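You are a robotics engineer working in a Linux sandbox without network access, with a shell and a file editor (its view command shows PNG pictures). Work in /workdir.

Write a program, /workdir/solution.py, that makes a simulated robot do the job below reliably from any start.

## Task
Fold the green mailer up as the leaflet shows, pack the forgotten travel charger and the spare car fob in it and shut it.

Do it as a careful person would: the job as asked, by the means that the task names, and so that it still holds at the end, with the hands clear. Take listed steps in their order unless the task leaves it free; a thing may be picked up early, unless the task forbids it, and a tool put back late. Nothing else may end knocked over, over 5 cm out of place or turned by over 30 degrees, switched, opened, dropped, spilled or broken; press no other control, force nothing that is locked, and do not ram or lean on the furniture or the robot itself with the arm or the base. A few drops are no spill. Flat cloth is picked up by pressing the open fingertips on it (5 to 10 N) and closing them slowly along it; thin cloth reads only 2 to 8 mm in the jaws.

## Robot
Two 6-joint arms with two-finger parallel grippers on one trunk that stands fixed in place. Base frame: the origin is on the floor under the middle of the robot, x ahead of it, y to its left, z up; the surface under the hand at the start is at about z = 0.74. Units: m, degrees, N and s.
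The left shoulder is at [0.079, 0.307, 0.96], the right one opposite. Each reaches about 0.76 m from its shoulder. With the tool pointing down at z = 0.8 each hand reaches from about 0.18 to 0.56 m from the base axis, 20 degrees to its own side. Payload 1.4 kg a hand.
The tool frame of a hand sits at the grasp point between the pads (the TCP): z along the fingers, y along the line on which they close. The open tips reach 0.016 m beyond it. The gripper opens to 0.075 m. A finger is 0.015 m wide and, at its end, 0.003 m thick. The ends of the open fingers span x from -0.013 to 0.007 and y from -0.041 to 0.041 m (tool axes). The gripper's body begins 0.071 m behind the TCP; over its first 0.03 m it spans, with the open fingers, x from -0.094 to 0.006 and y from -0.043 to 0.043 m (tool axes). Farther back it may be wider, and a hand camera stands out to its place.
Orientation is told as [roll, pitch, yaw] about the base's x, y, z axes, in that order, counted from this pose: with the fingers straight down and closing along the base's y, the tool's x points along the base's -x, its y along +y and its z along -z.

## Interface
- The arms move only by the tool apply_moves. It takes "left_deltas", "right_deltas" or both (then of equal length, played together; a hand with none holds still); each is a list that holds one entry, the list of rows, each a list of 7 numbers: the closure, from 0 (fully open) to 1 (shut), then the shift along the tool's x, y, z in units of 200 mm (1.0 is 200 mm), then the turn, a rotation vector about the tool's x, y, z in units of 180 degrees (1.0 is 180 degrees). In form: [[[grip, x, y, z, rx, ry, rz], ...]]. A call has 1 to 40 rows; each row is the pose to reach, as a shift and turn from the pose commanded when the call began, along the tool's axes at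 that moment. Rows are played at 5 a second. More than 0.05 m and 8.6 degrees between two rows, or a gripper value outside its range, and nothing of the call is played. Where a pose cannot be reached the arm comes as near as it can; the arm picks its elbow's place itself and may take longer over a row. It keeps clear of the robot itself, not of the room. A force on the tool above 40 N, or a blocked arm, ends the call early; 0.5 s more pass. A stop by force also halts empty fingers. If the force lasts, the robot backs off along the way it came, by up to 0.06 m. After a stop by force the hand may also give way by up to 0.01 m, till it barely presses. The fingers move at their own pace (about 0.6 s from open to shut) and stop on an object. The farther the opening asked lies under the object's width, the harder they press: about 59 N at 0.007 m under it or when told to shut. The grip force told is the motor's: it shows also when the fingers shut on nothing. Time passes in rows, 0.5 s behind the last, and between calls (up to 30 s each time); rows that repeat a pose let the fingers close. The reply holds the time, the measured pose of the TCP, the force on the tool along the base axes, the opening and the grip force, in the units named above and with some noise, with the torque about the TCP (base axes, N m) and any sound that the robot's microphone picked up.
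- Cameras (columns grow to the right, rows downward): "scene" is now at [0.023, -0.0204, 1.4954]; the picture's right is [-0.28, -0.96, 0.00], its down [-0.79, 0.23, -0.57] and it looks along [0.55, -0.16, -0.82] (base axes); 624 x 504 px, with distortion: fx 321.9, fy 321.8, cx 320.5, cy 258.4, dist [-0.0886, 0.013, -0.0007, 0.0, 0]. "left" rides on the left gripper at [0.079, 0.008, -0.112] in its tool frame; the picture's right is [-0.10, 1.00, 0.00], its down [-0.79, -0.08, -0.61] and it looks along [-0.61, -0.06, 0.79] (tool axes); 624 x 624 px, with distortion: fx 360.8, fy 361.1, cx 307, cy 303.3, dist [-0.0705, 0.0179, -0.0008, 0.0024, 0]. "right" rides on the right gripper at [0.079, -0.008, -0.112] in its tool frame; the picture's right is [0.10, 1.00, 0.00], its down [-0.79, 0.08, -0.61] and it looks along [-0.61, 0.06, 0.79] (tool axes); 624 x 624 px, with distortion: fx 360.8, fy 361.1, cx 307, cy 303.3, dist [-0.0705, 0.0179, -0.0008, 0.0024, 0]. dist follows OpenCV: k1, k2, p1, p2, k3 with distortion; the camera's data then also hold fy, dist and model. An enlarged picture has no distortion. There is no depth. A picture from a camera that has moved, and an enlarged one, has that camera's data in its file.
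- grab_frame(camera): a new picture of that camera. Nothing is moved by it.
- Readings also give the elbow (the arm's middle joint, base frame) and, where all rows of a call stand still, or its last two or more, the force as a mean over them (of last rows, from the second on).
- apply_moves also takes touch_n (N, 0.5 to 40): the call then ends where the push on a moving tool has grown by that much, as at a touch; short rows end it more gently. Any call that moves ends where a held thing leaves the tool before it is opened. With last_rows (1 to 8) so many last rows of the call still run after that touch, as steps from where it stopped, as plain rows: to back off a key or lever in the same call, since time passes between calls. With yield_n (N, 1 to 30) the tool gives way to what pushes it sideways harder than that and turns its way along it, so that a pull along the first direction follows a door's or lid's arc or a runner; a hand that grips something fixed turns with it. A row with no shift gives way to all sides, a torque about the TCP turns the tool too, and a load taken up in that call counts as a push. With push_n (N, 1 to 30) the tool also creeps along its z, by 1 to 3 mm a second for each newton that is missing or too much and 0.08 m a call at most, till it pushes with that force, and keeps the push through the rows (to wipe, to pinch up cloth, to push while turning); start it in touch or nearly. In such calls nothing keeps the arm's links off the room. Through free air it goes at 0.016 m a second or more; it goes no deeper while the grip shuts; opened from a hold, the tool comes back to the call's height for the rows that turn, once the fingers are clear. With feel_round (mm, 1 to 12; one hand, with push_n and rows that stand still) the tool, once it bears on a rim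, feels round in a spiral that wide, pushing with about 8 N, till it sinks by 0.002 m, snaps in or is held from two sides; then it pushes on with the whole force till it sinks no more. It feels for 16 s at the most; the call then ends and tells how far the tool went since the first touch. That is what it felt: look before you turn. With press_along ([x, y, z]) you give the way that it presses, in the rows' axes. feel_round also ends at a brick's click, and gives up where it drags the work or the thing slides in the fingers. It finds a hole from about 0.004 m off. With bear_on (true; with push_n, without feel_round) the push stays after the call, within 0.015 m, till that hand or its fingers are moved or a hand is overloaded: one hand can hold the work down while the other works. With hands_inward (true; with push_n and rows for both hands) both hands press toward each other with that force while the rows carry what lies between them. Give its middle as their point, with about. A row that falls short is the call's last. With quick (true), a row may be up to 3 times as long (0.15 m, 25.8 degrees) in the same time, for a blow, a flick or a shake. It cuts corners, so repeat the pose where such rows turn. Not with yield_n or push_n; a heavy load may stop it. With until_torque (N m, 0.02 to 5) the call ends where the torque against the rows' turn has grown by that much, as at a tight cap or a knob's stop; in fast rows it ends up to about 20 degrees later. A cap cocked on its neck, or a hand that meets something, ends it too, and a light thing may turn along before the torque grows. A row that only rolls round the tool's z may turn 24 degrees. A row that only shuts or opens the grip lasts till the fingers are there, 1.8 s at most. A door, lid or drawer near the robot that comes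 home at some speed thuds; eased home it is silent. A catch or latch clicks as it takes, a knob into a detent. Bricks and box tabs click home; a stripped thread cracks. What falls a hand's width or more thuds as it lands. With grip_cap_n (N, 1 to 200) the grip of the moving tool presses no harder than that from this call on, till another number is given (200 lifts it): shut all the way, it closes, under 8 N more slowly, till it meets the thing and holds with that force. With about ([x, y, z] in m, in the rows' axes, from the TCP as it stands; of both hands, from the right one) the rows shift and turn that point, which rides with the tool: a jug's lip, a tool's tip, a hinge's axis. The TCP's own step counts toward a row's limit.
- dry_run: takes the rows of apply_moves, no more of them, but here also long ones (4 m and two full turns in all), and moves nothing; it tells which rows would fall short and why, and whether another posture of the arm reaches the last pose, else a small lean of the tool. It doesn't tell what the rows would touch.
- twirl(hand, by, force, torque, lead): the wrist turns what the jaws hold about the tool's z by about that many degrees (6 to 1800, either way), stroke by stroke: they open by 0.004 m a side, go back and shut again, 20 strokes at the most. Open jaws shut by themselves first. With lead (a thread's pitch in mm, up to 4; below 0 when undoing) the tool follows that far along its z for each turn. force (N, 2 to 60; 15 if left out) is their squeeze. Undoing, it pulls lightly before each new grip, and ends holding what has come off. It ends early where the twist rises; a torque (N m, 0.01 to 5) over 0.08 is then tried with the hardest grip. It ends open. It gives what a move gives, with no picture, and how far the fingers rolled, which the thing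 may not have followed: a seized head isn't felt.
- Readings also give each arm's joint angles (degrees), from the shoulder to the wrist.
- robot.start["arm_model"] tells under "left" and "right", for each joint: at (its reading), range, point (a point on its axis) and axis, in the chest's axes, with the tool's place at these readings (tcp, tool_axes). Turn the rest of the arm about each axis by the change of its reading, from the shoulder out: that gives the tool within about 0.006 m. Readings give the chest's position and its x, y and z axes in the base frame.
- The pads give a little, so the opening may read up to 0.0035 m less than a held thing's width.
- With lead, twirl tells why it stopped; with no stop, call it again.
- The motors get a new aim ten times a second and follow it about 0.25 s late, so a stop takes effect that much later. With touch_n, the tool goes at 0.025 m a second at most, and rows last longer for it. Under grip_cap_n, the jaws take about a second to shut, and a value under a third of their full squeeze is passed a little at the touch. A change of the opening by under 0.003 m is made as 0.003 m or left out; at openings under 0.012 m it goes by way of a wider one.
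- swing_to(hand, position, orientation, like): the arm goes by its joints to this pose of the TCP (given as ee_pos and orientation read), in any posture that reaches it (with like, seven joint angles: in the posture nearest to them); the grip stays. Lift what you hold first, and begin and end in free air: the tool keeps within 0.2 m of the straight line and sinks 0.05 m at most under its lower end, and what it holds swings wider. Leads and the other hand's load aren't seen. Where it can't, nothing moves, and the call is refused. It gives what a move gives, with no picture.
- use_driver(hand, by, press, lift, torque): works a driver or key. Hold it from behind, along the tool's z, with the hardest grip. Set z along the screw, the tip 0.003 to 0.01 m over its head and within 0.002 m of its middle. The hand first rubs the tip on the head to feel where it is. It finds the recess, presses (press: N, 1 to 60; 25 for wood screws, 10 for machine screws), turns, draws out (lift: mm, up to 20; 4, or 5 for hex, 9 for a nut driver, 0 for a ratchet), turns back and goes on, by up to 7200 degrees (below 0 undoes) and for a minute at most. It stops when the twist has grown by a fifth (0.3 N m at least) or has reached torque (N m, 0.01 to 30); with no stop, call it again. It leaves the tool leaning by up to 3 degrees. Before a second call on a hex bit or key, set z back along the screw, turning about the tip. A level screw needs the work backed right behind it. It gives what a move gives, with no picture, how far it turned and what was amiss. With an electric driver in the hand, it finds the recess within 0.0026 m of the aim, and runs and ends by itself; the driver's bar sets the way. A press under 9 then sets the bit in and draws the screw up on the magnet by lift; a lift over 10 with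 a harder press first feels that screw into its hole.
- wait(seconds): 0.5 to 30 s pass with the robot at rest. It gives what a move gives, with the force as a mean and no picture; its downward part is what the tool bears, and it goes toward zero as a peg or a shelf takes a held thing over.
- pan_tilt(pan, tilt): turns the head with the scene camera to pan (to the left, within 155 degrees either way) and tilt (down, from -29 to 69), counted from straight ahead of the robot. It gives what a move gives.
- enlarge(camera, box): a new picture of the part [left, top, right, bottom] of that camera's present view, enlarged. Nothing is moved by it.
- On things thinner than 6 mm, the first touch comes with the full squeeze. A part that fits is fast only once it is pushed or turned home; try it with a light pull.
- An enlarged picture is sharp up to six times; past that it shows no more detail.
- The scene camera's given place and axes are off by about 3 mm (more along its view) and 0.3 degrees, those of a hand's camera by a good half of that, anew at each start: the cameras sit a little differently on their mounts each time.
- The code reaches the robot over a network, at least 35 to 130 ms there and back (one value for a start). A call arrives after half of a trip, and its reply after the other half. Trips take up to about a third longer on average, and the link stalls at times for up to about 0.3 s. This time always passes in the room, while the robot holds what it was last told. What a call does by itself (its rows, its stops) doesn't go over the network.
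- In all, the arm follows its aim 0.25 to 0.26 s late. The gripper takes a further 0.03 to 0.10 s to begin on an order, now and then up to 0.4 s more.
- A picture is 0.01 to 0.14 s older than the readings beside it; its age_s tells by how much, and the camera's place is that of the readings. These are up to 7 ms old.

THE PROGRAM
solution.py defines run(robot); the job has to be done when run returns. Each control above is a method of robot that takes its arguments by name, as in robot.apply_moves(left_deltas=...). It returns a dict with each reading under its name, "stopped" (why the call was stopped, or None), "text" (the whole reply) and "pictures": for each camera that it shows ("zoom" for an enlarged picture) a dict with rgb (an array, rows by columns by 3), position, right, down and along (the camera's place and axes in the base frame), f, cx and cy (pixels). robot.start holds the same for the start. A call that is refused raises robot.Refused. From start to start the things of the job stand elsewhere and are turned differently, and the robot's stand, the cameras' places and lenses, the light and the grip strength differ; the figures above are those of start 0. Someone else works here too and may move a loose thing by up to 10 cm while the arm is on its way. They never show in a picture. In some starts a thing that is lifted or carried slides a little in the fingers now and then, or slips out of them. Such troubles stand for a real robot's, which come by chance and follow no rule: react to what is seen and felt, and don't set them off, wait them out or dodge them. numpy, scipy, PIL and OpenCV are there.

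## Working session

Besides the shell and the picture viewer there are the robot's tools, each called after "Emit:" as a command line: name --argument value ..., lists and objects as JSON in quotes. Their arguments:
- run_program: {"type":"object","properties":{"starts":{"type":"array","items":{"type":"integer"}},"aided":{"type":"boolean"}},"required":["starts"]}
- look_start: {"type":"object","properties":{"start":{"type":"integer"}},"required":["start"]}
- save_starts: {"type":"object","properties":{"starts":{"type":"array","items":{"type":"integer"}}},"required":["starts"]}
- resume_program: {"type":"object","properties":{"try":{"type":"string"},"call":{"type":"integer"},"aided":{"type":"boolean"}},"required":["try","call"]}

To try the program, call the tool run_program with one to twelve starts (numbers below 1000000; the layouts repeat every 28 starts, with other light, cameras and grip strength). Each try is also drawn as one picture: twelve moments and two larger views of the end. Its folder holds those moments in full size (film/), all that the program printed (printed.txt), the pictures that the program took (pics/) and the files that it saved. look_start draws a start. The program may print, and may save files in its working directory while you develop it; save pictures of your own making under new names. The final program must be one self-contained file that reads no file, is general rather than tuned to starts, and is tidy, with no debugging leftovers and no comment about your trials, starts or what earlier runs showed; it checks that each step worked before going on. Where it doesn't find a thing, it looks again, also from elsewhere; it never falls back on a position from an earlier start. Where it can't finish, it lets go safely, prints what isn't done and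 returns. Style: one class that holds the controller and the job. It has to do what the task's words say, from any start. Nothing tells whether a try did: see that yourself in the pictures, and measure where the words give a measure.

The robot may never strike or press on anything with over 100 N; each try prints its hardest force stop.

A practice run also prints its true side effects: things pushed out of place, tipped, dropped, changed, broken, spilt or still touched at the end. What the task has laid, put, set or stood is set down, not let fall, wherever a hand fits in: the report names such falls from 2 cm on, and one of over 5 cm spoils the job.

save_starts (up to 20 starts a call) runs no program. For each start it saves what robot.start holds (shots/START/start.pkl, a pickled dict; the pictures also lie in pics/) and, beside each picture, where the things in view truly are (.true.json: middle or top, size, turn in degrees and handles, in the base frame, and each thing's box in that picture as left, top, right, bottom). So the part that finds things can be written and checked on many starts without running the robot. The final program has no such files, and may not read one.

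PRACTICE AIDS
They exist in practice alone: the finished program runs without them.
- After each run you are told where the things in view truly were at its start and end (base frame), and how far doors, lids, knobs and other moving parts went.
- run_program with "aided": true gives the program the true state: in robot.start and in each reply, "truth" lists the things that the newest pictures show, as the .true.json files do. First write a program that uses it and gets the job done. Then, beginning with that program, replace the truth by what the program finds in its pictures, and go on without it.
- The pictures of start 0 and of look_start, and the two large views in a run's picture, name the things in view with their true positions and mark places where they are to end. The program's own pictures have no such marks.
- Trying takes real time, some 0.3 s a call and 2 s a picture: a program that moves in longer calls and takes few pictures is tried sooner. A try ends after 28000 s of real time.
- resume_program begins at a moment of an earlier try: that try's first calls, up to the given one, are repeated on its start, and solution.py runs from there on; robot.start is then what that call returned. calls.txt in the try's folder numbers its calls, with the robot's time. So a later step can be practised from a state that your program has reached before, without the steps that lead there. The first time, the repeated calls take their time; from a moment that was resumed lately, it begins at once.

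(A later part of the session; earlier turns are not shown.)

```bash
cd /workdir; cat src/a_head.py src/b_arms.py
```

```text
"""Fold the green mailer, pack the travel charger and the car fob in it and shut it.

Lengths are in mm, angles in degrees and forces in N. Paths are given in the mailer's frame (u to
its right, v toward the lid, z up from the table). Each is written for the right hand and is
mirrored when the left hand runs it.
"""
from collections import namedtuple

import cv2
import numpy as np
from scipy.ndimage import map_coordinates
from scipy.optimize import least_squares
from scipy.spatial.transform import Rotation

HANDS = ("left", "right")
OTHER = {"left": "right", "right": "left"}
SIDE = {"left": -1, "right": 1}
U, V, UP = np.eye(3)
TABLE = 740.0
AHEAD = {"x": 0.0, "y": 0.0, "yaw": -90.0}  # the frame of a mailer that faces the robot from its foot

TIP = 16.0  # the fingertips lie this far beyond the TCP
OPEN = 75.0
FULL_GRIP, ITEM_GRIP = 200, 25
HEAD_TILT = 60
JOINTS = [0, 1, 3, 4, 5, 6]  # the entries of a joint reading that belong to real joints
STIFFNESS = 1000 * np.array([75, 75, 70, 10.5, 11, 10])  # of these joints, in N mm per radian

CARD = 3.0
HALF_WIDTH, HALF_DEPTH, WALL, RIM, LID, TUCK = 96.2, 57.5, 67.1, 6.9, 111.7, 59.7
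ITEMS = {"charger": (50, 42, 20), "fob": (74, 36, 17)}

# A waypoint: `point` of the tool is to be `at` a place and to push there with `force`.
Way = namedtuple("Way", "at axes gap point force", defaults=(0.0, (0, 0, TIP), (0, 0, 0)))
Step = namedtuple("Step", "what action ranges test tries", defaults=({}, None, 3))

# Poses (u, v, z and the arguments of `tool`) from which the hands' cameras look at the flat mailer.
FIRST_SIGHTS = ((140, 380, 84, -60), (140, 400, 84, 0), (160, 380, 84, -90, 0, 35), (120, 420, 104, -50, 25),
                (140, 320, 84, -100))
SECOND_SIGHTS = ((200, 390, 70, -90, 0, 55), (170, 400, 120, 0, 30), (110, 380, 110, -90, 25))


def vec(*values):
    return np.array(values, float)


def unit(vector):
    return vector / np.maximum(np.linalg.norm(vector, axis=-1, keepdims=True), 1e-9)


def wrap(angle):
    return (angle + 180) % 360 - 180


def heading(angle):
    return vec(np.cos(np.radians(angle)), np.sin(np.radians(angle)), 0)


def bearing(vector):
    return np.degrees(np.arctan2(vector[1], vector[0]))


def spin(axis, angle=1.0):
    """The matrix that turns about `axis` by `angle` times the axis' length."""
    return cv2.Rodrigues(np.radians(angle) * np.asarray(axis, float))[0]


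def turn_of(matrix):
    return np.degrees(Rotation.from_matrix(matrix).as_rotvec())


def tool(camera, lean=0.0, tilt=0.0, toward=0.0):
    """Fingers down with the camera on bearing `camera`; the hand leans toward the camera by
    `lean` and then toward the bearing `toward` by `tilt`."""
    upright = np.column_stack([heading(camera), heading(camera - 90), -UP])
    return spin(heading(toward + 90), tilt) @ spin(heading(camera + 90), lean) @ upright


def shifted(way, *offset):
    """The waypoint moved by an offset and without its push."""
    return way._replace(at=way.at + vec(*offset), force=(0, 0, 0))


def backed(way, distance):
    """The waypoint drawn back along the fingers."""
    return shifted(way, *(-distance * way.axes[:, 2]))


def turned(way, matrix, centre):
    return way._replace(at=matrix @ (way.at - vec(*centre)) + centre, axes=matrix @ way.axes)


def mirrored(way):
    world, hand = vec(-1, 1, 1), vec(1, -1, 1)
    return Way(world * way.at, world[:, None] * way.axes * hand, way.gap, hand * way.point,
               world * way.force)


def along_chain(direction, hinge, lengths, angles, distance):
    """The point at a distance along the outer face of panels that are folded up one after the other
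    from a hinge of the base, and the inward normal there."""
    point, slope = hinge * direction + CARD / 2 * UP, 0.0
    for length, angle in zip((*lengths, np.inf), angles):
        slope += np.radians(angle)
        point = point + min(distance, length) * (np.cos(slope) * direction + np.sin(slope) * UP)
        distance -= length
        if distance <= 0:
            break
    inward = np.cos(slope) * UP - np.sin(slope) * direction
    return point - CARD / 2 * inward, inward


def on_lid(way, back, lid, tuck=0.0):
    """A waypoint given for an upright back wall, lid and tuck flap, moved along with their creases."""
    for angle, height in ((tuck, WALL + LID), (lid, WALL), (back - 90, 0)):
        way = turned(way, spin(U, angle), (0, HALF_DEPTH, CARD / 2 + height))
    return way


def cut_pattern():
    """The mailer's panels: name -> (parent, point on the crease, direction away from it, outline)."""
    def both(half):
        return half + [(-u, v) for u, v in half[::-1]]

    panels = {
        "base": (None, None, None, both([(96.2, -57.5), (96.2, 57.5)])),
        "front": ("base", -57.5 * V, -V, both([(93, -124.5), (93, -57.5)])),
        "back": ("base", 57.5 * V, V, both([(93, 57.5), (93, 124.6)])),
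        "lid": ("back", 124.6 * V, V, both([(84.8, 124.6), (84.8, 236.3)])),
        "tuck": ("lid", 236.3 * V, V, both([(80, 236.3), (80, 276), (77, 286), (70, 293), (60, 296)])),
    }
    ear = [(93, 60.5), (142.5, 60.5), (145.8, 64), (145.8, 107.5), (121, 121), (93, 122.5)]
    flaps = {
        "front ear": ("front", [(u, -v) for u, v in ear[::-1]]),
        "back ear": ("back", ear),
        "wing": ("lid", [(84.8, 126.5), (95, 127.5), (105, 132), (115, 139.5), (125, 150), (134, 161),
                         (142.3, 173.5), (142.3, 208.5), (84.8, 228.5)]),
        "outer": ("base", [(96.2, -58.5), (163.3, -58.5), (163.3, 58.5), (96.2, 58.5)]),
        "rim": ("{} outer", [(163.3, -54.7), (170.2, -54.7), (170.2, 54.7), (163.3, 54.7)]),
        "inner": ("{} rim", [(170.2, -54.7), (234.5, -51.5), (234.5, 51.5), (170.2, 54.7)]),
    }
    for hand, sign in SIDE.items():
        for name, (parent, outline) in flaps.items():
            panels[f"{hand} {name}"] = (parent.format(hand), sign * outline[0][0] * U, sign * U,
                                        [(sign * u, v) for u, v in outline[::sign]])
    return {name: (*panel[:3], np.array([(u, v, 0.0) for u, v in panel[3]]))
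            for name, panel in panels.items()}


PANELS = cut_pattern()
CREASES = [name for name in PANELS if name != "base"]
CAMERA_SHIFT, CAMERA_TURN = ("dx", "dy", "dz"), ("rx", "ry", "rz")
LABEL = np.array([(-58, 145, 0), (58, 145, 0), (58, 219, 0), (-58, 219, 0)]) - CARD / 2 * UP  # outside the lid

SHOULDER = vec(307, 79, 0)
REST = Way(vec(490, 290, 200), tool(-90))
LID_CORNER = Way(vec(58, HALF_DEPTH, 164), tool(0, 45))
DOUBLE_WALL = Way(vec(93, 8, 22), tool(-90, 35))
BEHIND_BOX = Way(vec(160, 100, 120), tool(0, 45))


class MailerJob:
    """The two-arm controller, the eyes and the steps of the job."""

    def __init__(self, robot):
        self.robot = robot
        self.reading = robot.start
        self.arms = {hand: self.arm_model(robot.start, hand) for hand in HANDS}
        self.command = {hand: (*self.read_pose(hand), OPEN) for hand in HANDS}
        self.posture = {hand: self.arms[hand]["at"] for hand in HANDS}
        self.errors = {hand: np.zeros(15) for hand in HANDS}  # joints, stand, camera shift and turn
        self.sightings = {hand: [] for hand in HANDS}
        self.holds = {}  # hand -> the waypoint at which it pinches the mailer, and that waypoint's frame
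        self.loads = {}  # hand -> the waypoint at which it took the item that it carries
        self.clicks = 0
        self.wood = {}
        self.marks = self.edge_marks()
        grid = np.meshgrid(np.arange(100, 900, 4.0), np.arange(-720, 720, 4.0), indexing="ij")
        self.cells = np.dstack([*grid, np.full_like(grid[0], TABLE)])
        self.overview = self.room = self.front_edge = self.back_limit = None
        self.mailer = self.goal = self.lid_hand = None
        self.latched = set()  # the sides whose tabs are home
        self.fixed = set()  # the creases that are out of sight and no longer move

    # ------------------------------------------------------------------ arms

    def call(self, name, **arguments):
        try:
            reply = getattr(self.robot, name)(**arguments)
        except self.robot.Refused as refusal:
            raise RuntimeError(f"{name} was refused: {refusal}") from None
        if "left_ee_pos" in reply:
            self.reading = reply
        for line in reply.get("text", "").splitlines():
            if line.startswith("heard"):
                self.clicks += line.count("click")
        return reply

    @staticmethod
    def arm_model(start, hand):
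        model = start["arm_model"][hand]
        chest_axes, chest = np.array(start["chest axes"]), vec(*start["chest position"])
        limits = np.array(model["range"], float)[JOINTS]
        limits[2, 1] -= 7  # a fully folded elbow brings the forearm onto the upper arm
        return {
            "at": np.array(model["at"])[JOINTS],
            "limits": limits,
            "points": 1000 * (np.array(model["point"])[JOINTS] @ chest_axes + chest),
            "axes": unit(np.array(model["axis"])[JOINTS] @ chest_axes),
            "tcp": 1000 * (model["tcp"] @ chest_axes + chest),
            "tool": Rotation.from_matrix((model["tool_axes"] @ chest_axes).T).as_matrix(),
        }

    def forward(self, hand, joints):
        """The TCP, the tool's axes and the Jacobian (per radian) at these joint angles."""
        arm = self.arms[hand]
        turn, shift, points, axes = np.eye(3), np.zeros(3), [], []
        for point, axis, change in zip(arm["points"], arm["axes"], joints - arm["at"]):
            points.append(turn @ point + shift)
            axes.append(turn @ axis)
            step = spin(axis, change)
            shift, turn = shift + turn @ (point - step @ point), turn @ step
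        tcp = turn @ arm["tcp"] + shift
        return tcp, turn @ arm["tool"], np.hstack([np.cross(axes, tcp - np.array(points)), axes]).T

    def inverse(self, hand, tcp, axes):
        """Joint angles for a pose, and how many degrees they keep from their limits (below 0: out of reach)."""
        weights = vec(1, 1, 1, 200, 200, 200)
        limits = self.arms[hand]["limits"]
        for joints in (self.posture[hand], vec(0, 30, 85, 40, 90, 0)):
            for _ in range(40):
                reached, reached_axes, jacobian = self.forward(hand, joints)
                miss = weights * np.r_[tcp - reached, np.radians(turn_of(axes @ reached_axes.T))]
                if np.linalg.norm(miss) < 0.02:
                    break
                jacobian = weights[:, None] * jacobian
                step = np.degrees(np.linalg.solve(jacobian.T @ jacobian + 10 * np.eye(6), jacobian.T @ miss))
                joints = joints + step * min(1, 20 / np.abs(step).max())
            margin = min((joints - limits[:, 0]).min(), (limits[:, 1] - joints).min())
            if np.linalg.norm(miss) < 1 and margin > -10:
                return joints, margin
        return joints, -99

    def read_pose(self, hand):
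        axes = Rotation.from_euler("xyz", self.reading[f"{hand}_orientation"], degrees=True).as_matrix()
        return 1000 * vec(*self.reading[f"{hand}_ee_pos"]), axes * (-1, 1, -1)

    def read_joints(self, hand):
        return self.inverse(hand, *self.read_pose(hand))[0]

    def width(self, hand):
        return 1000 * self.reading[f"{hand}_grip_width"]

    def site(self):
        """The mailer's frame, turned by quarter turns so that v points away from the robot."""
        return dict(self.mailer, yaw=(self.mailer["yaw"] + 45) % 90 - 135)

    def placed(self, hand, way, frame=None):
        """A waypoint of a frame (the site's if none is given), told in the frame AHEAD."""
        frame = frame or self.site()
        turn = spin(UP, SIDE[hand] * wrap(frame["yaw"] + 90))
        return way._replace(at=turn @ way.at + (-SIDE[hand] * frame["y"], frame["x"], 0),
                            axes=turn @ way.axes, force=turn @ way.force)

    def plan(self, hand, way):
        """The joint angles to ask for so that the soft arm truly gets to a waypoint of the frame AHEAD
        and pushes as told there, and their margin to the limits."""
        way, to_base = mirrored(way) if hand == "left" else way, spin(UP, -90)
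        axes, force = to_base @ way.axes, to_base @ way.force
        lever, errors = axes @ way.point, self.errors[hand]
        joints, margin = self.inverse(hand, to_base @ way.at + TABLE * UP - lever - errors[6:9], axes)
        torques = self.forward(hand, joints)[2].T @ np.r_[force, np.cross(lever, force)]
        joints = joints - errors[:6] + np.degrees(torques / STIFFNESS)
        limits = self.arms[hand]["limits"]
        return joints, margin if margin == -99 else min((joints - limits[:, 0]).min(),
                                                        (limits[:, 1] - joints).min())

    def where(self, hand, point=(0, 0, TIP), frame=None):
        """The waypoint at which the hand truly is."""
        errors, to_ahead = self.errors[hand], spin(UP, 90)
        tcp, axes, _ = self.forward(hand, self.read_joints(hand) + errors[:6])
        point = vec(*point) * (1, SIDE[hand], 1)
        way = Way(to_ahead @ (tcp + errors[6:9] + axes @ point - TABLE * UP), to_ahead @ axes,
                  self.command[hand][2], point)
        way = mirrored(way) if hand == "left" else way
        origin = self.placed(hand, Way(np.zeros(3), np.eye(3)), frame)
        return way._replace(at=(way.at - origin.at) @ origin.axes, axes=origin.axes.T @ way.axes)

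    def move(self, paths, speed=180, frame=None, squeeze=FULL_GRIP, glide=False):
        """Runs the hands' paths together, waypoint for waypoint. The jaws go to each waypoint's gap at
        once, or on the way there with `glide`."""
        goals = {}
        for hand, path in paths.items():
            goals[hand] = []
            for way in path + path[-1:] * (max(map(len, paths.values())) - len(path)):
                joints, margin = self.plan(hand, self.placed(hand, way, frame))
                if margin < 0:
                    raise RuntimeError(f"the {hand} hand cannot reach a place on its path")
                self.posture[hand] = joints
                goals[hand].append((*self.forward(hand, joints)[:2], way.gap))
        self.play(goals, speed, squeeze, glide)

    def play(self, goals, speed, squeeze=FULL_GRIP, glide=False):
        """Cuts the way through commanded poses (TCP, axes, gap) into rows and plays them."""
        rows = {hand: [self.command[hand]] for hand in goals}
        for leg in zip(*goals.values()):
            starts = [rows[hand][-1] for hand in goals]
            turns = [turn_of(start[1].T @ goal[1]) for start, goal in zip(starts, leg)]
            count = int(np.ceil(max(1, *(np.linalg.norm(turn) / min(8, speed / 10) for turn in turns),
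                                    *(5 * np.linalg.norm(goal[0] - start[0]) / speed
                                      for start, goal in zip(starts, leg)))))
            for hand, start, goal, turn in zip(goals, starts, leg, turns):
                rows[hand] += [(start[0] + share * (goal[0] - start[0]), start[1] @ spin(turn, share),
                                start[2] + (share if glide else 1) * (goal[2] - start[2]))
                               for share in np.arange(1, count + 1) / count]
        for first in range(1, len(next(iter(rows.values()))), 40):
            arguments = {}
            for hand in goals:
                origin, axes, _ = self.command[hand]
                part = rows[hand][first:first + 40]
                arguments[f"{hand}_deltas"] = [[
                    np.r_[np.clip(1 - gap / OPEN, 0, 1), (tcp - origin) @ axes / 200,
                          turn_of(axes.T @ turn) / 180].tolist() for tcp, turn, gap in part]]
            reply = self.call("apply_moves", grip_cap_n=squeeze, **arguments)
            cut_short = reply["stopped"] or ("out of reach" in reply["text"] and "a pose was out of reach")
            for hand in goals:
                last = rows[hand][first:first + 40][-1]
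                self.command[hand] = (*self.read_pose(hand), last[2]) if cut_short else last
            if cut_short:
                raise RuntimeError(f"a move was cut short: {cut_short}")

    def wait(self, seconds):
        self.call("wait", seconds=seconds)

    def feel_table(self, hand, way):
        """Takes the height at which a fingertip bears on the table as that waypoint's true height."""
        self.errors[hand][8] -= np.clip(self.where(hand, way.point).at[2] - way.at[2], -6, 6)

    def stand_by(self, *hands, camera=0):
        """Brings hands that are in free air beside the mailer, out of the camera's way."""
        way = Way(vec(270, 375, 175), tool(camera, 30 + camera / 4.5))
        self.move({hand: [way] for hand in hands or HANDS}, 230, AHEAD)

    def rest(self):
        """Brings both hands from free air to the sides, so that the whole table is in view."""
        self.move(dict.fromkeys(HANDS, [REST]), 230, AHEAD)

    def settle(self, hand):
        """Swings a hand to its rest, which also makes the commanded pose known exactly."""
        joints = self.posture[hand] = self.plan(hand, REST)[0]
        tcp, axes, _ = self.forward(hand, joints)
        orientation = Rotation.from_matrix(axes * (-1, 1, -1)).as_euler("xyz", degrees=True)
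        self.call("swing_to", hand=hand, position=(tcp / 1000).tolist(), orientation=orientation.tolist(),
                  like=np.insert(joints, 2, 0).tolist())
        self.command[hand] = (tcp, axes, self.command[hand][2])

    def put_back(self, hand):
        """Sets an item that is still in the hand down where it was taken."""
        source, here = self.loads[hand], self.where(hand, frame=AHEAD)
        if self.width(hand) > 25:
            rise = 100 - here.at[2] if here.at[2] > 40 or here.at[0] < 120 else 0
            try:
                self.move({hand: [shifted(here, 0, 0, rise), shifted(source, 0, 0, 16 + rise)]}, 150, AHEAD, ITEM_GRIP)
                self.set_down(hand, source, AHEAD)
            except RuntimeError as trouble:
                print(f"while putting an item back, {trouble}")
        self.loads.pop(hand, None)

    def withdraw(self):
        """Lets go and takes both hands, from wherever they are, back to their rest."""
        self.holds = {}
        for hand in HANDS:
            if hand in self.loads:
                self.put_back(hand)
            tcp, axes = self.read_pose(hand)
            holding = self.command[hand][2] < self.width(hand) - 1
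            gap = min(OPEN, self.width(hand) + 25) if holding else self.width(hand)
            back = tcp - 70 * axes[:, 2]
            high = vec(min(back[0], 430), back[1], max(back[2], TABLE + (275 if abs(back[1]) < 190 else 130)))
            aside = vec(high[0], -SIDE[hand] * max(280, -SIDE[hand] * high[1]), high[2])
            legs = [[(tcp, axes, self.command[hand][2])] * 2 + [(tcp, axes, gap)] * 3 + [(back, axes, gap)],
                    [(high, axes, gap)], [(aside, axes, gap)]]
            for leg in legs if abs(tcp[1]) < 440 or tcp[2] < TABLE + 150 else []:
                try:
                    self.play({hand: leg}, 150)
                except RuntimeError as trouble:
                    print(f"while drawing back, {trouble}")
            self.settle(hand)

    # ------------------------------------------------------------------ calibration

    def true_camera(self, hand, errors, joints, mount):
        """Place and axes (as rows) of a hand's camera, given its nominal mount in the tool's frame."""
        tcp, axes, _ = self.forward(hand, joints + errors[:6])
        return (tcp + errors[6:9] + axes @ (mount[0] + errors[9:12]),
                mount[1] @ (axes @ spin(errors[12:])).T)

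    def hand_view(self, hand):
        """A picture of a hand's camera with the place that it truly has, as far as that is known."""
        picture = self.call("grab_frame", camera=hand)["pictures"][hand]
        tcp, axes = self.read_pose(hand)
        joints = self.read_joints(hand)
        mount = ((1000 * vec(*picture["position"]) - tcp) @ axes,
                 np.array([picture["right"], picture["down"], picture["along"]]) @ axes)
        place, rows = self.true_camera(hand, self.errors[hand], joints, mount)
        picture = dict(picture, position=place / 1000, right=rows[0], down=rows[1], along=rows[2])
        return dict(self.take_view(hand, picture), joints=joints, mount=mount)

    def sight_blank(self, hand):
        """Works out from the flat mailer where a hand's camera is, and notes that."""
        view = self.hand_view(hand)
        state = {**self.mailer, **dict.fromkeys(CAMERA_SHIFT + CAMERA_TURN, 0.0)}
        if len(self.sightings[hand]) < 3:
            state = self.scan(view, state, {**dict.fromkeys(CAMERA_TURN, (-10, 10)),
                                            **dict.fromkeys(CAMERA_SHIFT, (-25, 25))})
        spread = {**dict.fromkeys(CAMERA_SHIFT, 20), **dict.fromkeys(CAMERA_TURN, 6)}
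        for _ in range(2):
            state, covariance, support = self.refine(view, state, spread)
        if sum(support.values()) > 60:
            seen = self.adjusted(view, state)
            noise = covariance + np.diag(np.repeat([1.2, 0.3], 3) ** 2)
            self.sightings[hand].append((view["joints"], view["mount"], seen["place"], seen["axes"],
                                         np.linalg.inv(np.linalg.cholesky(noise))))

    def fit_errors(self, hand):
        """Fits the arm's errors to all sightings. Returns each sighting's misfit in units of its noise."""
        spread = np.repeat([2.0, 2.0, 6.0, 1.5, 0.2], 3)

        def misses(scaled):
            parts = []
            for joints, mount, place, axes, weight in self.sightings[hand]:
                model_place, model_axes = self.true_camera(hand, scaled * spread, joints, mount)
                parts.append(weight @ np.r_[place - model_place, turn_of(axes.T @ model_axes)])
            return np.concatenate(parts + [scaled])

        fit = least_squares(misses, self.errors[hand] / spread, loss="soft_l1", f_scale=2)
        self.errors[hand] = fit.x * spread
        return np.sqrt(np.mean(fit.fun[:-15].reshape(-1, 6) ** 2, axis=1))

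    def calibrate(self, poses):
        """Shows the flat mailer to both hand cameras from these poses and learns the arms' errors."""
        frame = dict(AHEAD, y=np.clip(self.mailer["y"], -90, 50))
        for u, v, z, *attitude in poses:
            self.move(dict.fromkeys(HANDS, [Way(vec(u, v, z), tool(*attitude))] * 3), 230, frame)
            for hand in HANDS:
                self.sight_blank(hand)
                if self.sightings[hand]:
                    self.fit_errors(hand)
        for hand in HANDS:
            if self.sightings[hand]:
                misfit = self.fit_errors(hand)
                self.sightings[hand] = [s for s, m in zip(self.sightings[hand], misfit) if m < 2.5]
            if len(self.sightings[hand]) < 4:
                raise RuntimeError(f"the {hand} hand's camera did not make out the mailer")
            self.fit_errors(hand)
        self.stand_by(camera=-90)
```

```bash
cd /workdir; cat src/c_eyes.py
```

```text
    # ------------------------------------------------------------------ pictures

    def take_view(self, camera, picture):
        """A picture with its camera's data in mm and with maps of where it is green or wood-coloured."""
        rgb = cv2.GaussianBlur(picture["rgb"].astype(np.float32), (0, 0), 0.7) + 4
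        red, green, blue = rgb[..., 0], rgb[..., 1], rgb[..., 2]
        rival = np.maximum(red, 0.95 * blue)
        view = {
            "rgb": rgb,
            "place": 1000 * vec(*picture["position"]),
            "axes": np.array([picture["right"], picture["down"], picture["along"]], float),
            "focal": vec(picture["f"], picture.get("fy", picture["f"])),
            "centre": vec(picture["cx"], picture["cy"]),
            "dist": vec(*picture.get("dist", [0] * 5)),
            "green": np.clip(((green - rival) / (green + rival) - 0.02) / 0.13, 0, 1),
        }
        if camera != "scene" or camera not in self.wood:
            grid = np.array([(x, y, TABLE) for x in range(340, 640, 10) for y in range(-450, 450, 10)])
            pixels = self.project(view, grid)
            colours = self.sample(rgb, pixels)[self.sample(view["green"], pixels, 1) < 0.3]
            if len(colours) > 50:
                bright = colours[:, 0] > 0.6 * np.percentile(colours[:, 0], 80)
                self.wood[camera] = np.median(colours[bright], axis=0)
        wood = view["wood"] = self.wood.get(camera, np.median(rgb, axis=(0, 1)))
        warmth = (red - blue) / (red + blue) > 0.5 * (wood[0] - wood[2]) / (wood[0] + wood[2])
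        view["warm"] = (warmth & (red > 0.45 * wood[0]) & (view["green"] < 0.5)).astype(np.float32)
        return view

    def grab(self, camera="scene"):
        return self.take_view(camera, self.call("grab_frame", camera=camera)["pictures"][camera])

    def enlarge(self, points, view=None):
        """An enlarged part of the scene camera's view that holds these points."""
        view = view or self.overview
        pixels = self.project(view, points)
        size = vec(*view["green"].shape[::-1])
        half = size / 2 * np.clip((np.ptp(pixels, axis=0) / size).max(), 0.17, 1)
        middle = np.clip((pixels.min(axis=0) + pixels.max(axis=0)) / 2, half, size - half)
        box = [int(edge) for edge in (*(middle - half), *(middle + half))]
        return self.take_view("scene", self.call("enlarge", camera="scene", box=box)["pictures"]["zoom"])

    @staticmethod
    def project(view, points):
        """The pixels at which points of the base frame show."""
        local = (points - view["place"]) @ view["axes"].T
        flat = np.clip(local[..., :2] / np.maximum(local[..., 2:], 1.0), -2, 2)
        x, y = flat[..., 0], flat[..., 1]
        k1, k2, p1, p2, k3 = view["dist"]
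        r2 = np.minimum(x * x + y * y, 2.5)
        scale = 1 + r2 * (k1 + r2 * (k2 + r2 * k3))
        bent = np.stack([x * scale + 2 * p1 * x * y + p2 * (r2 + 2 * x * x),
                         y * scale + p1 * (r2 + 2 * y * y) + 2 * p2 * x * y], axis=-1)
        return view["centre"] + view["focal"] * bent

    @staticmethod
    def sample(image, pixels, outside=0.0):
        def read(plane):
            return map_coordinates(plane, [pixels[..., 1], pixels[..., 0]], order=1, cval=outside)

        if image.ndim == 2:
            return read(image)
        return np.stack([read(image[..., k]) for k in range(3)], axis=-1)

    @staticmethod
    def adjusted(view, state):
        """The view with its camera shifted and turned as the state says."""
        if CAMERA_SHIFT[0] not in state:
            return view
        return dict(view, place=view["place"] + [state[key] for key in CAMERA_SHIFT],
                    axes=spin([state[key] for key in CAMERA_TURN]).T @ view["axes"])

    # ------------------------------------------------------------------ seeing the mailer

    @staticmethod
    def edge_marks():
        """Points along every panel's outline: panel, place, outward direction and whether it is cut."""
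        marks = []
        for index, (name, (_, crease, away, outline)) in enumerate(PANELS.items()):
            creases = [panel[1:3] for panel in PANELS.values() if panel[0] == name]
            creases += [(crease, away)] * (crease is not None)
            for start, end in zip(outline, np.roll(outline, -1, axis=0)):
                outward = np.cross(unit(end - start), UP)
                cut = not any(abs((start - point) @ way) + abs((end - point) @ way) < 1
                              for point, way in creases)
                count = max(1, int(np.linalg.norm(end - start) / 5))
                for share in (np.arange(count) + 0.5) / count:
                    point = start + share * (end - start)
                    if not (name == "front" and cut and abs(point[0]) < 13):
                        marks.append((index, point, outward, cut))
        return tuple(np.array(column) for column in zip(*marks))

    @staticmethod
    def panel_frames(state):
        """Each panel's turn and origin in the base frame."""
        frames = {"base": (spin(UP, state["yaw"]), vec(state["x"], state["y"], TABLE + CARD / 2))}
        for name in CREASES:
            parent, crease, away, _ = PANELS[name]
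            fold = spin((away[1], -away[0], 0), state[name])
            axes, origin = frames[parent]
            frames[name] = (axes @ fold, axes @ (crease - fold @ crease) + origin)
        return frames

    def outlines(self, state):
        return [PANELS[name][3] @ axes.T + origin
                for name, (axes, origin) in self.panel_frames(state).items()]

    def telling_marks(self, state, eye):
        """The marks at which the green should be seen to end, their places on the panels' faces,
        and which of them are cut edges that show in front of other panels."""
        panel, point, outward, cut = self.marks
        frames = list(self.panel_frames(state).values())
        axes = np.array([frame[0] for frame in frames])[panel]
        places = np.einsum("nij,nj->ni", axes, point) + np.array([frame[1] for frame in frames])[panel]
        sight = np.einsum("nji,nj->ni", axes, unit(eye - places))
        along = np.cross(UP, outward)
        across = unit(np.cross(along, sight))
        across *= np.sign(np.sum(across * outward, axis=1))[:, None]
        beside = places + 1.6 * np.einsum("nij,nj->ni", axes, across)
        distance = np.linalg.norm(beside - eye, axis=1)
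        covered, hidden = np.zeros((2, len(panel)), bool)
        for (turn, origin), (*_, outline) in zip(frames, PANELS.values()):
            start, rays = (eye - origin) @ turn, unit(beside - eye) @ turn
            reach = -start[2] / np.where(np.abs(rays[:, 2]) < 1e-6, 1e-6, rays[:, 2])
            normals = np.cross(np.roll(outline, -1, axis=0) - outline, UP)
            hit = ((start + reach[:, None] * rays) @ normals.T <= np.sum(outline * normals, axis=1)).all(1)
            covered |= hit
            hidden |= hit & (reach < distance)
        inset = cut & covered & ~hidden & (np.sum(sight * outward, axis=1) > 0.4)
        face = np.where(cut[:, None], UP * np.sign(sight[:, 2:]), across) * CARD / 2
        chosen = np.flatnonzero(~covered | inset)
        return chosen, (point + face)[chosen], across[chosen], inset[chosen]

    def mark_pixels(self, view, state, chosen, points):
        frames = list(self.panel_frames(state).values())
        panel = self.marks[0][chosen]
        axes = np.array([frame[0] for frame in frames])[panel]
        origins = np.array([frame[1] for frame in frames])[panel]
        return self.project(self.adjusted(view, state), np.einsum("nij,nj->ni", axes, points) + origins)

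    def silhouette(self, view, state):
        mask = np.zeros(view["green"].shape, np.uint8)
        for outline in self.outlines(state):
            rim = np.linspace(outline, np.roll(outline, -1, axis=0), 3, endpoint=False)
            pixels = self.project(self.adjusted(view, state), rim.transpose(1, 0, 2).reshape(-1, 3))
            cv2.fillPoly(mask, [np.round(8 * pixels).astype(np.int32)], 1, shift=3)
        return mask

    def likeness(self, view, state, with_edges):
        """How much of the picture's green the mailer explains in this state, less the wood it covers."""
        if "evidence" not in view:
            view["evidence"] = 1.15 * view["green"] - 0.85 * view["warm"] - 0.15
        score = float(view["evidence"][self.silhouette(view, state) > 0].sum())
        axes, origin = self.panel_frames(state)["lid"]
        label = LABEL @ axes.T + origin
        if (label[0] - view["place"]) @ axes[:, 2] > 0:
            mask = np.zeros(view["green"].shape, np.uint8)
            cv2.fillConvexPoly(mask, np.round(8 * self.project(view, label)).astype(np.int32), 1, shift=3)
            score += float(np.sum(2 * (view["rgb"][mask > 0, 2] > 0.9 * view["wood"][2]) - 2 * view["green"][mask > 0]))
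        if with_edges:
            chosen, points, across, inset = self.telling_marks(state, view["place"])
            pixels = self.mark_pixels(view, state, chosen[inset], (points + across)[inset])
            pixels_per_mm = view["focal"][0] / (view["place"][2] - TABLE)
            score += 30 * pixels_per_mm ** 2 * (0.2 - self.sample(view["evidence"], pixels)).clip(-0.3).sum()
        return score

    def scan(self, view, state, ranges):
        """Tries each named value through its range in turn and keeps what looks most alike."""
        state = dict(state)
        for _ in range(2 if len(ranges) > 1 else 1):
            for key, (low, high) in ranges.items():
                values = np.linspace(low, high, 41)
                scores = [self.likeness(view, {**state, key: value}, key in CREASES) for value in values]
                state[key] = values[np.argmax(scores - 1e-3 * np.abs(values - state[key]))]
        return state

    def find_edges(self, view, state, reach):
        """Looks to both sides of each telling mark for the place where the green ends."""
        chosen, points, across, _ = self.telling_marks(state, self.adjusted(view, state)["place"])
        pixels = self.mark_pixels(view, state, chosen, points)
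        along = np.cross(UP, self.marks[2][chosen])
        tangent = unit(self.mark_pixels(view, state, chosen, points + along) - pixels)
        normal = tangent[:, ::-1] * (1, -1)
        outward = self.mark_pixels(view, state, chosen, points + across) - pixels
        normal *= np.sign(np.sum(normal * outward, axis=1))[:, None]
        steps = np.arange(-reach - 3, reach + 3.1, 0.5)
        line = pixels[:, None] + steps[:, None] * normal[:, None]
        green, warm = self.sample(view["green"], line, np.nan), self.sample(view["warm"], line)
        drop = np.nan_to_num(green[:, 3:-9] - green[:, 9:-3]) * (warm[:, 8:-4] + warm[:, 11:-1] > 0.5)
        steps = steps[6:-6]
        best = np.argmax(drop * np.exp(-0.5 * (steps / reach) ** 2), axis=1)
        weight = drop.clip(0) * (np.abs(steps - steps[best, None]) < 2.6)
        offset = weight @ steps / (weight.sum(axis=1) + 1e-9)
        found = drop[np.arange(len(best)), best] > 0.5
        return chosen[found], points[found], (pixels + offset[:, None] * normal)[found], normal[found]

    def refine(self, view, state, spread):
        """Fits the values named in `spread` to the picture's edges. Returns the state, its covariance
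        and the number of matched marks on each panel."""
        keys, sigma = list(spread), vec(*spread.values())
        start = vec(*(state[key] for key in keys))
        change = np.zeros(len(keys))
        for reach in (14, 14, 8, 8, 5, 3, 3):
            state = {**state, **dict(zip(keys, start + change))}
            chosen, points, edges, normal = self.find_edges(view, state, reach)

            def misses(trial):
                return np.sum((edges - self.mark_pixels(view, trial, chosen, points)) * normal, axis=1)

            miss = misses(state)
            slopes = np.array([(miss - misses({**state, key: state[key] + 0.1})) / 0.1 for key in keys]).T
            step = np.zeros(len(keys))
            for _ in range(4):
                weight = 0.25 / (1 + ((miss - slopes @ step) / (reach / 4)) ** 2)
                covariance = np.linalg.inv(slopes.T * weight @ slopes + np.diag(sigma ** -2))
                step = covariance @ (slopes.T * weight @ miss - change / sigma ** 2)
            change += step
        matched = self.marks[0][chosen[np.abs(miss - slopes @ step) < 1.5]]
        support = dict(zip(PANELS, np.bincount(matched, minlength=len(PANELS))))
        return {**state, **dict(zip(keys, start + change))}, covariance, support

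    # ------------------------------------------------------------------ seeing the table

    def table_map(self, view, image, height):
        """An image as seen from above at a height over the table, 4 mm to a cell."""
        return self.sample(image, self.project(view, self.cells + height * UP))

    def find_blank(self, view):
        """A rough state of the flat mailer from the largest green patch on the table, or None."""
        green = (self.table_map(view, view["green"], CARD) > 0.5).astype(np.uint8)
        green = cv2.morphologyEx(green, cv2.MORPH_CLOSE, np.ones((3, 3)))
        count, labels, stats, _ = cv2.connectedComponentsWithStats(green)
        if count < 2 or stats[1:, 4].max() * 16 < 50000:
            return None
        middle = self.cells[labels == 1 + np.argmax(stats[1:, 4])].mean(axis=0)
        flat = dict.fromkeys(CREASES, 0.0)
        trials = [dict(flat, yaw=yaw, **dict(zip("xy", middle - 49 * heading(yaw + 90))))
                  for yaw in range(-180, 180, 5)]
        state = max(trials, key=lambda trial: self.likeness(view, trial, False))
        return self.scan(view, state, {key: (state[key] - span, state[key] + span)
                                       for key, span in (("x", 50), ("y", 50), ("yaw", 15))})

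    def read_table(self, view):
        """Notes how far each cell is from anything but bare table or mailer, the table's front edge
        and the foot of whatever stands at the back."""
        colour = self.table_map(view, view["rgb"], 0) / view["wood"]
        tint = np.log((colour[..., 2] + 1e-3) / (colour[..., 0] + 1e-3))
        bare = (-0.25 < tint) & (tint < 0.13) & (colour[..., 0] > 0.62)
        mailer = cv2.dilate(self.table_map(view, self.silhouette(view, self.mailer), 0), np.ones((7, 7))) > 0
        pictures = (self.table_map(view, view["green"], 0) > 0.5) & ~mailer
        other = cv2.morphologyEx((~bare & ~mailer).astype(np.uint8), cv2.MORPH_OPEN, np.ones((3, 3)))
        other |= cv2.dilate(cv2.erode(pictures.astype(np.uint8), np.ones((3, 3))), np.ones((19, 19))) & ~mailer
        _, labels, stats, _ = cv2.connectedComponentsWithStats(other)
        other[stats[labels, 4] * 16 < 9000] = 0
        self.room = 4 * cv2.distanceTransform(1 - other, cv2.DIST_L2, 5)
        xs, middle = self.cells[:, 0, 0], other[:, np.abs(self.cells[0, :, 1]) < 360].mean(axis=1)
        self.front_edge = xs[(xs < 400) & (middle > 0.4)].max(initial=xs[0])
        self.back_limit = xs[(xs > 560) & (middle > 0.12)].min(initial=xs[-1])

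    @staticmethod
    def item_pixels(view, name):
        """Where the picture is white like the charger or black like the fob."""
        colour = view["rgb"] / view["wood"]
        if name == "charger":
            wood_tint = np.log(view["wood"][0] / view["wood"][2])
            mask = (np.log(colour[..., 2] / colour[..., 0]) > 0.42 * wood_tint) & (colour[..., 2] > 0.9)
        else:
            mask = colour[..., :2].max(axis=-1) < 0.5
        return (mask & (view["green"] < 0.5)).astype(np.float32)

    def item_candidates(self, view, name):
        """Middles of the patches that have the item's colour and about its size, the likeliest first."""
        length, width, height = ITEMS[name]
        mask = (self.table_map(view, self.item_pixels(view, name), height / 2) > 0.5).astype(np.uint8)
        mask = cv2.morphologyEx(cv2.morphologyEx(mask, cv2.MORPH_CLOSE, np.ones((2, 2))),
                                cv2.MORPH_OPEN, np.ones((4, 4)))
        ground = self.table_map(view, np.maximum(view["warm"], view["green"]), height / 2)
        count, labels, stats, _ = cv2.connectedComponentsWithStats(mask)
        found = []
        for label in range(1, count):
            size = stats[label, 4] * 16 / (length * width)
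            patch = (labels == label).astype(np.uint8)
            ring = cv2.dilate(patch, np.ones((11, 11))) > cv2.dilate(patch, np.ones((5, 5)))
            if 0.4 < size < 2.2 and ground[ring].mean() > 0.65 and self.room[ring].max() > 0:
                found.append((abs(np.log(size / 1.2)) - ground[ring].mean(), *self.cells[patch > 0].mean(0)))
        return [vec(*entry[1:]) for entry in sorted(found)]

    def fit_item(self, view, name, middle):
        """Fits the item's block to the picture near a place: its frame and how well it matches (0 to 1)."""
        length, width, height = ITEMS[name]
        outline = [(a * (length / 2 - c), b * (width / 2 - 4 + c)) for a in (-1, 1) for b in (-1, 1)
                   for c in (0, 4)]
        corners = np.array([(u, v, z) for u, v in outline for z in (2, height - 1)])
        near = np.zeros(view["green"].shape, np.uint8)
        around = middle + np.array([60 * heading(angle) + 10 * UP for angle in range(0, 360, 20)])
        cv2.fillPoly(near, [self.project(view, around).astype(np.int32)], 1)
        seen = cv2.morphologyEx(self.item_pixels(view, name), cv2.MORPH_CLOSE, np.ones((7, 7))) * near
        seen = cv2.morphologyEx(seen, cv2.MORPH_OPEN, np.ones((7, 7))) > 0

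        def match(pose):
            block = corners @ spin(UP, pose[2]).T + (pose[0], pose[1], TABLE)
            mask = np.zeros_like(near)
            hull = cv2.convexHull(np.round(8 * self.project(view, block)).astype(np.int32))
            cv2.fillConvexPoly(mask, hull, 1, shift=3)
            return np.count_nonzero(mask & seen) / max(np.count_nonzero(mask | seen), 1)

        pose = vec(middle[0], middle[1], 0)
        for spans in ((12, 12, 90), (6, 6, 90), (3, 3, 12)):
            for axis, span in enumerate(spans):
                pose = max(pose + np.outer(np.linspace(-span, span, 25), np.eye(3)[axis]), key=match)
        return dict(zip(("x", "y", "yaw"), pose)), match(pose)
```

```bash
cd /workdir; cat src/d_track.py src/f_job.py
```

```text
    # ------------------------------------------------------------------ keeping track

    def glances(self):
        """Yields the usual view of the table, and then views with the head and the hands elsewhere."""
        yield self.grab()
        for pan, way in ((0, REST._replace(at=vec(300, 290, 290))), (30, REST), (-30, REST)):
            self.move(dict.fromkeys(HANDS, [way]), 230, AHEAD)
            self.call("pan_tilt", pan=pan, tilt=HEAD_TILT)
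            view = self.grab()
            try:
                yield view
            finally:
                self.call("pan_tilt", pan=0, tilt=HEAD_TILT)

    def survey(self):
        """Finds the flat mailer and the free room on the table, and chooses where to fold."""
        self.rest()
        self.call("pan_tilt", pan=0, tilt=HEAD_TILT)
        self.mailer = next(filter(None, map(self.find_blank, self.glances())), None)
        if self.mailer is None:
            raise RuntimeError("no flat green mailer is to be seen")
        self.overview = self.grab()
        self.look()
        self.read_table(self.overview)
        self.lid_hand = "right" if abs(wrap(self.mailer["yaw"])) > 90 else "left"
        self.goal = {"x": np.clip(self.front_edge + 80, 385, 420), "y": 40 * SIDE[self.lid_hand],
                     "yaw": -90 - 90 * SIDE[self.lid_hand]}

    def relocate(self):
        """Searches the whole picture for a mailer that may have moved far."""
        view = self.grab()
        for span in (130, 40):
            self.mailer = self.scan(view, self.mailer, {
                key: (self.mailer[key] - span * scale, self.mailer[key] + span * scale)
                for key, scale in (("x", 1), ("y", 1), ("yaw", 0.35))})

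    def look(self, ranges=None):
        """Brings the mailer's state up to date. `ranges` names the creases that have been worked on."""
        ranges = ranges or {}
        for again in (False, True):
            if again:
                self.relocate()
            corners = np.vstack(self.outlines(self.mailer))
            view = self.enlarge(np.vstack([corners + (35, 35, 20), corners - (35, 35, 0)]))
            loose = [name for name in CREASES if name not in self.fixed]
            state = {**self.mailer, **{name: 0.0 for name in loose if abs(self.mailer[name]) < 5}}
            spread = {"x": 10, "y": 10, "yaw": 3}
            spread.update({name: 2.5 if state[name] == 0 else 6 for name in loose})
            spread.update(dict.fromkeys(ranges, 8))
            state = self.scan(view, state, ranges)
            state = self.refine(view, state, spread)[0]
            state = self.scan(view, state, ranges)
            state, _, support = self.refine(view, state, spread)
            wood_share = view["warm"][self.silhouette(view, state) > 0].mean()
            if wood_share < 0.08 and sum(support.values()) > 25:
                self.mailer = state
                return
        raise RuntimeError("the mailer does not look as it should")

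    def off_goal(self):
        return (np.hypot(self.goal["x"] - self.mailer["x"], self.goal["y"] - self.mailer["y"]),
                abs(wrap(self.goal["yaw"] - self.mailer["yaw"])))

    def find_item(self, name):
        """Looks for an item on the table: its place as a frame with u along its length."""
        self.rest()
        for view in self.glances():
            fits = [self.fit_item(self.enlarge(middle + 70 * np.array([U, V, -U, -V]), view), name, middle)
                    for middle in self.item_candidates(view, name)[:3]]
            frame, match = max(fits, key=lambda fit: fit[1], default=(None, 0))
            if match > 0.6:
                return frame
        raise RuntimeError(f"the {name} is not to be seen")

    # ------------------------------------------------------------------ handling the items

    def clearance(self):
        """How far each cell of the table is from where the mailer and the hands still have to go."""
        xs, ys = self.cells[..., 0] - self.goal["x"], np.abs(self.cells[..., 1])
        needed = np.hypot(xs, ys) < 130
        if len(self.latched) < 2:
            needed = (np.hypot(xs, (ys - 20).clip(0)) < 245) | ((np.abs(xs - 30) < 80) & (ys < 410))
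        needed = needed.astype(np.uint8)
        way = vec(*(self.goal[key] - self.mailer[key] for key in "xy"), wrap(self.goal["yaw"] - self.mailer["yaw"]))
        for share in np.linspace(0, 1, 9):
            state = {**self.mailer, **{key: self.mailer[key] + share * part
                                       for key, part in zip(("x", "y", "yaw"), way)}}
            for outline in self.outlines(state):
                cv2.fillPoly(needed, [((outline - self.cells[0, 0])[:, 1::-1] / 4).astype(np.int32)], 1)
        return 4 * cv2.distanceTransform(1 - needed, cv2.DIST_L2, 5)

    def grasp(self, hand, frame, lean=30, skew=0):
        """The waypoint in the frame AHEAD at which a hand takes an item by its long sides, or None."""
        options = []
        for camera in (skew, skew + 180):
            way = self.placed(hand, Way(7 * UP, tool(camera, lean), OPEN), frame)
            lens = way.at + way.axes @ (79, 0, -128)
            if lens[1] > 185 and min(self.plan(hand, w)[1] for w in (way, backed(way, 100))) > 4:
                options.append((np.linalg.norm(lens - SHOULDER), way))
        return min(options, key=lambda option: option[0], default=(0, None))[1]

    def take(self, hand, name, frame, lean=30, skew=0):
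        """Aims at an item with the hand's camera and grips it. Returns the waypoint of the grip."""
        way = self.grasp(hand, frame, lean, skew)
        for _ in range(3):
            self.move({hand: [backed(way, 100)] * 3}, 230, AHEAD)
            view = self.hand_view(hand)
            expected = vec(frame["x"], frame["y"], TABLE)
            near = [middle for middle in self.item_candidates(view, name)
                    if np.linalg.norm(middle - expected) < 140]
            frame, match = max((self.fit_item(view, name, middle) for middle in [expected] + near[:1]),
                               key=lambda fit: fit[1])
            hovered, way = way, self.grasp(hand, frame, lean, skew)
            if match < 0.55 or way is None:
                raise RuntimeError(f"the {name} is no longer where it can be taken")
            if np.linalg.norm(way.at - hovered.at) < 25:
                break
        self.move({hand: [backed(way, 40), backed(way, 20), way]}, 90, AHEAD)
        way = way._replace(gap=0)
        self.move({hand: [way]}, frame=AHEAD, squeeze=ITEM_GRIP)
        if abs(self.width(hand) - ITEMS[name][1]) > 5:
            raise RuntimeError(f"the jaws did not shut on the {name}'s sides")
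        self.loads[hand] = way
        return way

    def set_down(self, hand, way, frame):
        """Lowers the held item till it bears on what is under it, and lets go."""
        self.move({hand: [way._replace(force=-2 * UP)] * 2}, 60, frame, ITEM_GRIP)
        way = way._replace(gap=self.width(hand) + 11)
        self.move({hand: [way] * 3 + [shifted(way, 0, -5, 105)]}, 130, frame, ITEM_GRIP)
        del self.loads[hand]

    def park(self, name, frame):
        """Carries an item low over the table to the nearest spot that is out of the way and easy to reach."""
        hands = sorted(HANDS, key=lambda hand: SIDE[hand] * (frame["y"] + 60))
        choices = ((hand, lean, skew) for hand in hands for skew in (0, -15, 15, -30, 30, -45, 45)
                   for lean in (30, 45, 10) if self.grasp(hand, frame, lean, skew))
        hand, lean, skew = next(choices, (None, 0, 0))
        if hand is None:
            raise RuntimeError(f"the {name} is out of reach")
        spots = self.cells[::3, ::3][(np.minimum(self.clearance() - 62, self.room - 55) > 0)[::3, ::3]]
        outward = spots[:, :2] - (SHOULDER[1], -SIDE[hand] * SHOULDER[0])
        distance = np.linalg.norm(outward, axis=1)
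        cost = np.hypot(spots[:, 0] - frame["x"], spots[:, 1] - frame["y"]) + np.abs(distance - 400).clip(70)
        cost[(distance > 540) | (distance < 300) | (SIDE[hand] * spots[:, 1] > -150)] = np.inf
        places = ({"x": spots[k, 0], "y": spots[k, 1], "yaw": bearing(outward[k])}
                  for k in np.argsort(cost)[:60] if np.isfinite(cost[k]))
        place = next((place for place in places if self.grasp(hand, place) and self.grasp(hand, place, lean)), None)
        if place is None:
            raise RuntimeError(f"there is no free spot for the {name}")
        source, target = self.take(hand, name, frame, lean, skew), self.grasp(hand, place, lean)._replace(gap=0)
        self.move({hand: [shifted(source, 0, 0, 16), shifted(target, 0, 0, 16)]}, 150, AHEAD, ITEM_GRIP)
        self.set_down(hand, target, AHEAD)

    def make_handy(self, name):
        """Sees to it that an item lies out of the way and easy to take. Returns the hand for it and its frame."""
        for _ in range(3):
            frame = self.find_item(name)
            hand = "left" if frame["y"] > 0 else "right"
            cell = (vec(frame["y"], frame["x"]) - self.cells[0, 0, 1::-1]) / 4
            if self.sample(self.clearance(), cell[None], 99)[0] > 45 and self.grasp(hand, frame):
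                return hand, frame
            self.park(name, frame)
        raise RuntimeError(f"the {name} does not stay out of the way")

    def pack(self, name):
        """Sets an item on the box's floor, the charger to the left and the fob to the right."""
        self.look()
        if self.is_packed(name):
            return
        hand, frame = self.make_handy(name)
        source = self.take(hand, name, frame)
        place = Way(vec(31 * SIDE[hand] * (1 if name == "fob" else -1), 4, 10), tool(-90, 30))
        lifted, beside = shifted(source, 0, 0, 16), self.placed(hand, place._replace(at=vec(240, -25, 25)))
        aside = shifted(lifted, max(beside.at[0] - lifted.at[0], 0), 0, 0)
        self.move({hand: [lifted, aside, beside]}, 170, AHEAD, ITEM_GRIP)
        self.look()
        self.move({hand: [place._replace(at=vec(160, -12, 25)), place._replace(at=vec(145, -8, 96)),
                          shifted(place, 0, -10, 86), shifted(place, 0, 0, 25)]}, 150, squeeze=ITEM_GRIP)
        self.set_down(hand, place, None)
        self.stand_by(hand)
        self.look()
        if not self.is_packed(name):
            raise RuntimeError(f"the {name} is not to be seen in the box")

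    def is_packed(self, name):
        """Whether the item shows on the box's floor."""
        axes, origin = self.panel_frames(self.mailer)["base"]
        floor = np.array([(u, v, 15) for u in range(-78, 79, 3) for v in range(-22, 50, 3)]) @ axes.T + origin
        view = self.enlarge(floor)
        seen = 9 * self.sample(self.item_pixels(view, name), self.project(view, floor)).sum()
        return seen > 0.35 * ITEMS[name][0] * ITEMS[name][1]

    # ------------------------------------------------------------------ the job

    def steps(self):
        """The job's steps, each as: what it is, the action (given the number of tries so far), the creases
        that it moves with the ranges to search for them, and the test of its result."""
        def at_least(name, angle):
            return lambda: self.mailer[name] > angle

        def near_goal():
            return all(np.less(self.off_goal(), (10, 3.5)))

        first, second = self.lid_hand, OTHER[self.lid_hand]
        yield Step("learn where the hands truly are", lambda _: self.calibrate(FIRST_SIGHTS))
        for name in ITEMS:
            yield Step(f"clear the {name} out of the way", lambda _, name=name: self.make_handy(name))
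        yield Step("turn the flat mailer sideways", lambda _: self.drag(), {}, near_goal, 10)
        yield Step("learn where the hands are over it", lambda _: self.calibrate(SECOND_SIGHTS))
        yield Step("kink the front wall", lambda tries: self.pry(second, 116, 23 + 2 * tries),
                   {"front": (0, 30)}, at_least("front", 6.5), 5)
        yield Step("kink the tuck flap", lambda tries: self.pry(first, 296, 25 + 2 * tries),
                   {"tuck": (0, 30)}, at_least("tuck", 6.5), 5)
        yield Step("raise the back wall", lambda _: self.raise_back_wall(), {"back": (0, 100)}, at_least("back", 66))
        yield Step("raise the front wall", lambda _: self.raise_front_wall(),
                   {"front": (0, 100)}, at_least("front", 74))
        self.goal = dict(AHEAD, x=np.clip(self.front_edge + 62, 385, 400))
        yield Step("turn the mailer to the front", lambda _: self.turn_round(), {"back": (55, 95)},
                   lambda: all(np.less(self.off_goal(), (25, 8))))
        for hand, wall in ((second, "front"), (second, "back"), (first, "front"), (first, "back")):
            ear = f"{hand} {wall} ear"
            yield Step(f"fold in the {ear}", lambda tries, hand=hand, wall=wall: self.fold_ear(hand, wall, 6 * tries),
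                       {ear: (0, 130)}, at_least(ear, 82))
        for hand in (first, second):
            yield Step(f"roll in the {hand} side", lambda _, hand=hand: self.roll_side(hand),
                       {f"{hand} {part}": (0, 100) for part in ("outer", "rim", "inner")},
                       lambda hand=hand: hand in self.latched)
        for name in ITEMS:
            yield Step(f"pack the {name}", lambda _, name=name: self.pack(name), tries=5)
        for hand in HANDS:
            yield Step(f"bend the {hand} wing", lambda tries, hand=hand: self.bend_wing(hand, 5 * tries),
                       {f"{hand} wing": (0, 130)}, at_least(f"{hand} wing", 87))
        yield Step("bend the tuck flap", lambda _: self.kink_tuck("left"), {"tuck": (0, 70)}, at_least("tuck", 34))
        self.fixed.update(f"{hand} wing" for hand in HANDS)
        lid = {"lid": (0, 94), "tuck": (30, 110)}
        yield Step("lower the lid", lambda _: self.train_lid("left"), lid, at_least("lid", 38))
        yield Step("curl the tuck flap", lambda _: self.curl_tuck("left"), lid, at_least("tuck", 56))
        yield Step("tuck the flap in", lambda _: self.tuck_in("left"), lid, at_least("lid", 61), 5)
        yield Step("press the lid shut", lambda _: self.press_lid("left"), lid, at_least("lid", 86))

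    def attempt(self, step):
        """Does a step till it is seen to have worked, or as often as it may be tried."""
        for tries in range(step.tries):
            try:
                step.action(tries)
                acted = True
            except RuntimeError as trouble:
                print(f"{step.what}: {trouble}")
                self.withdraw()
                acted = False
            self.look({name: span for name, span in step.ranges.items() if name not in self.fixed})
            if step.test() if step.test else acted:
                return
        raise RuntimeError("it did not work in several tries")

    def run(self):
        doing = "find the mailer"
        try:
            self.survey()
            for step in self.steps():
                doing = step.what
                self.attempt(step)
            self.rest()
            print("The mailer is folded, packed and shut.")
        except RuntimeError as trouble:
            print(f"Not done: {doing} and all after it ({trouble}).")
            self.withdraw()


def run(robot):
    MailerJob(robot).run()
```

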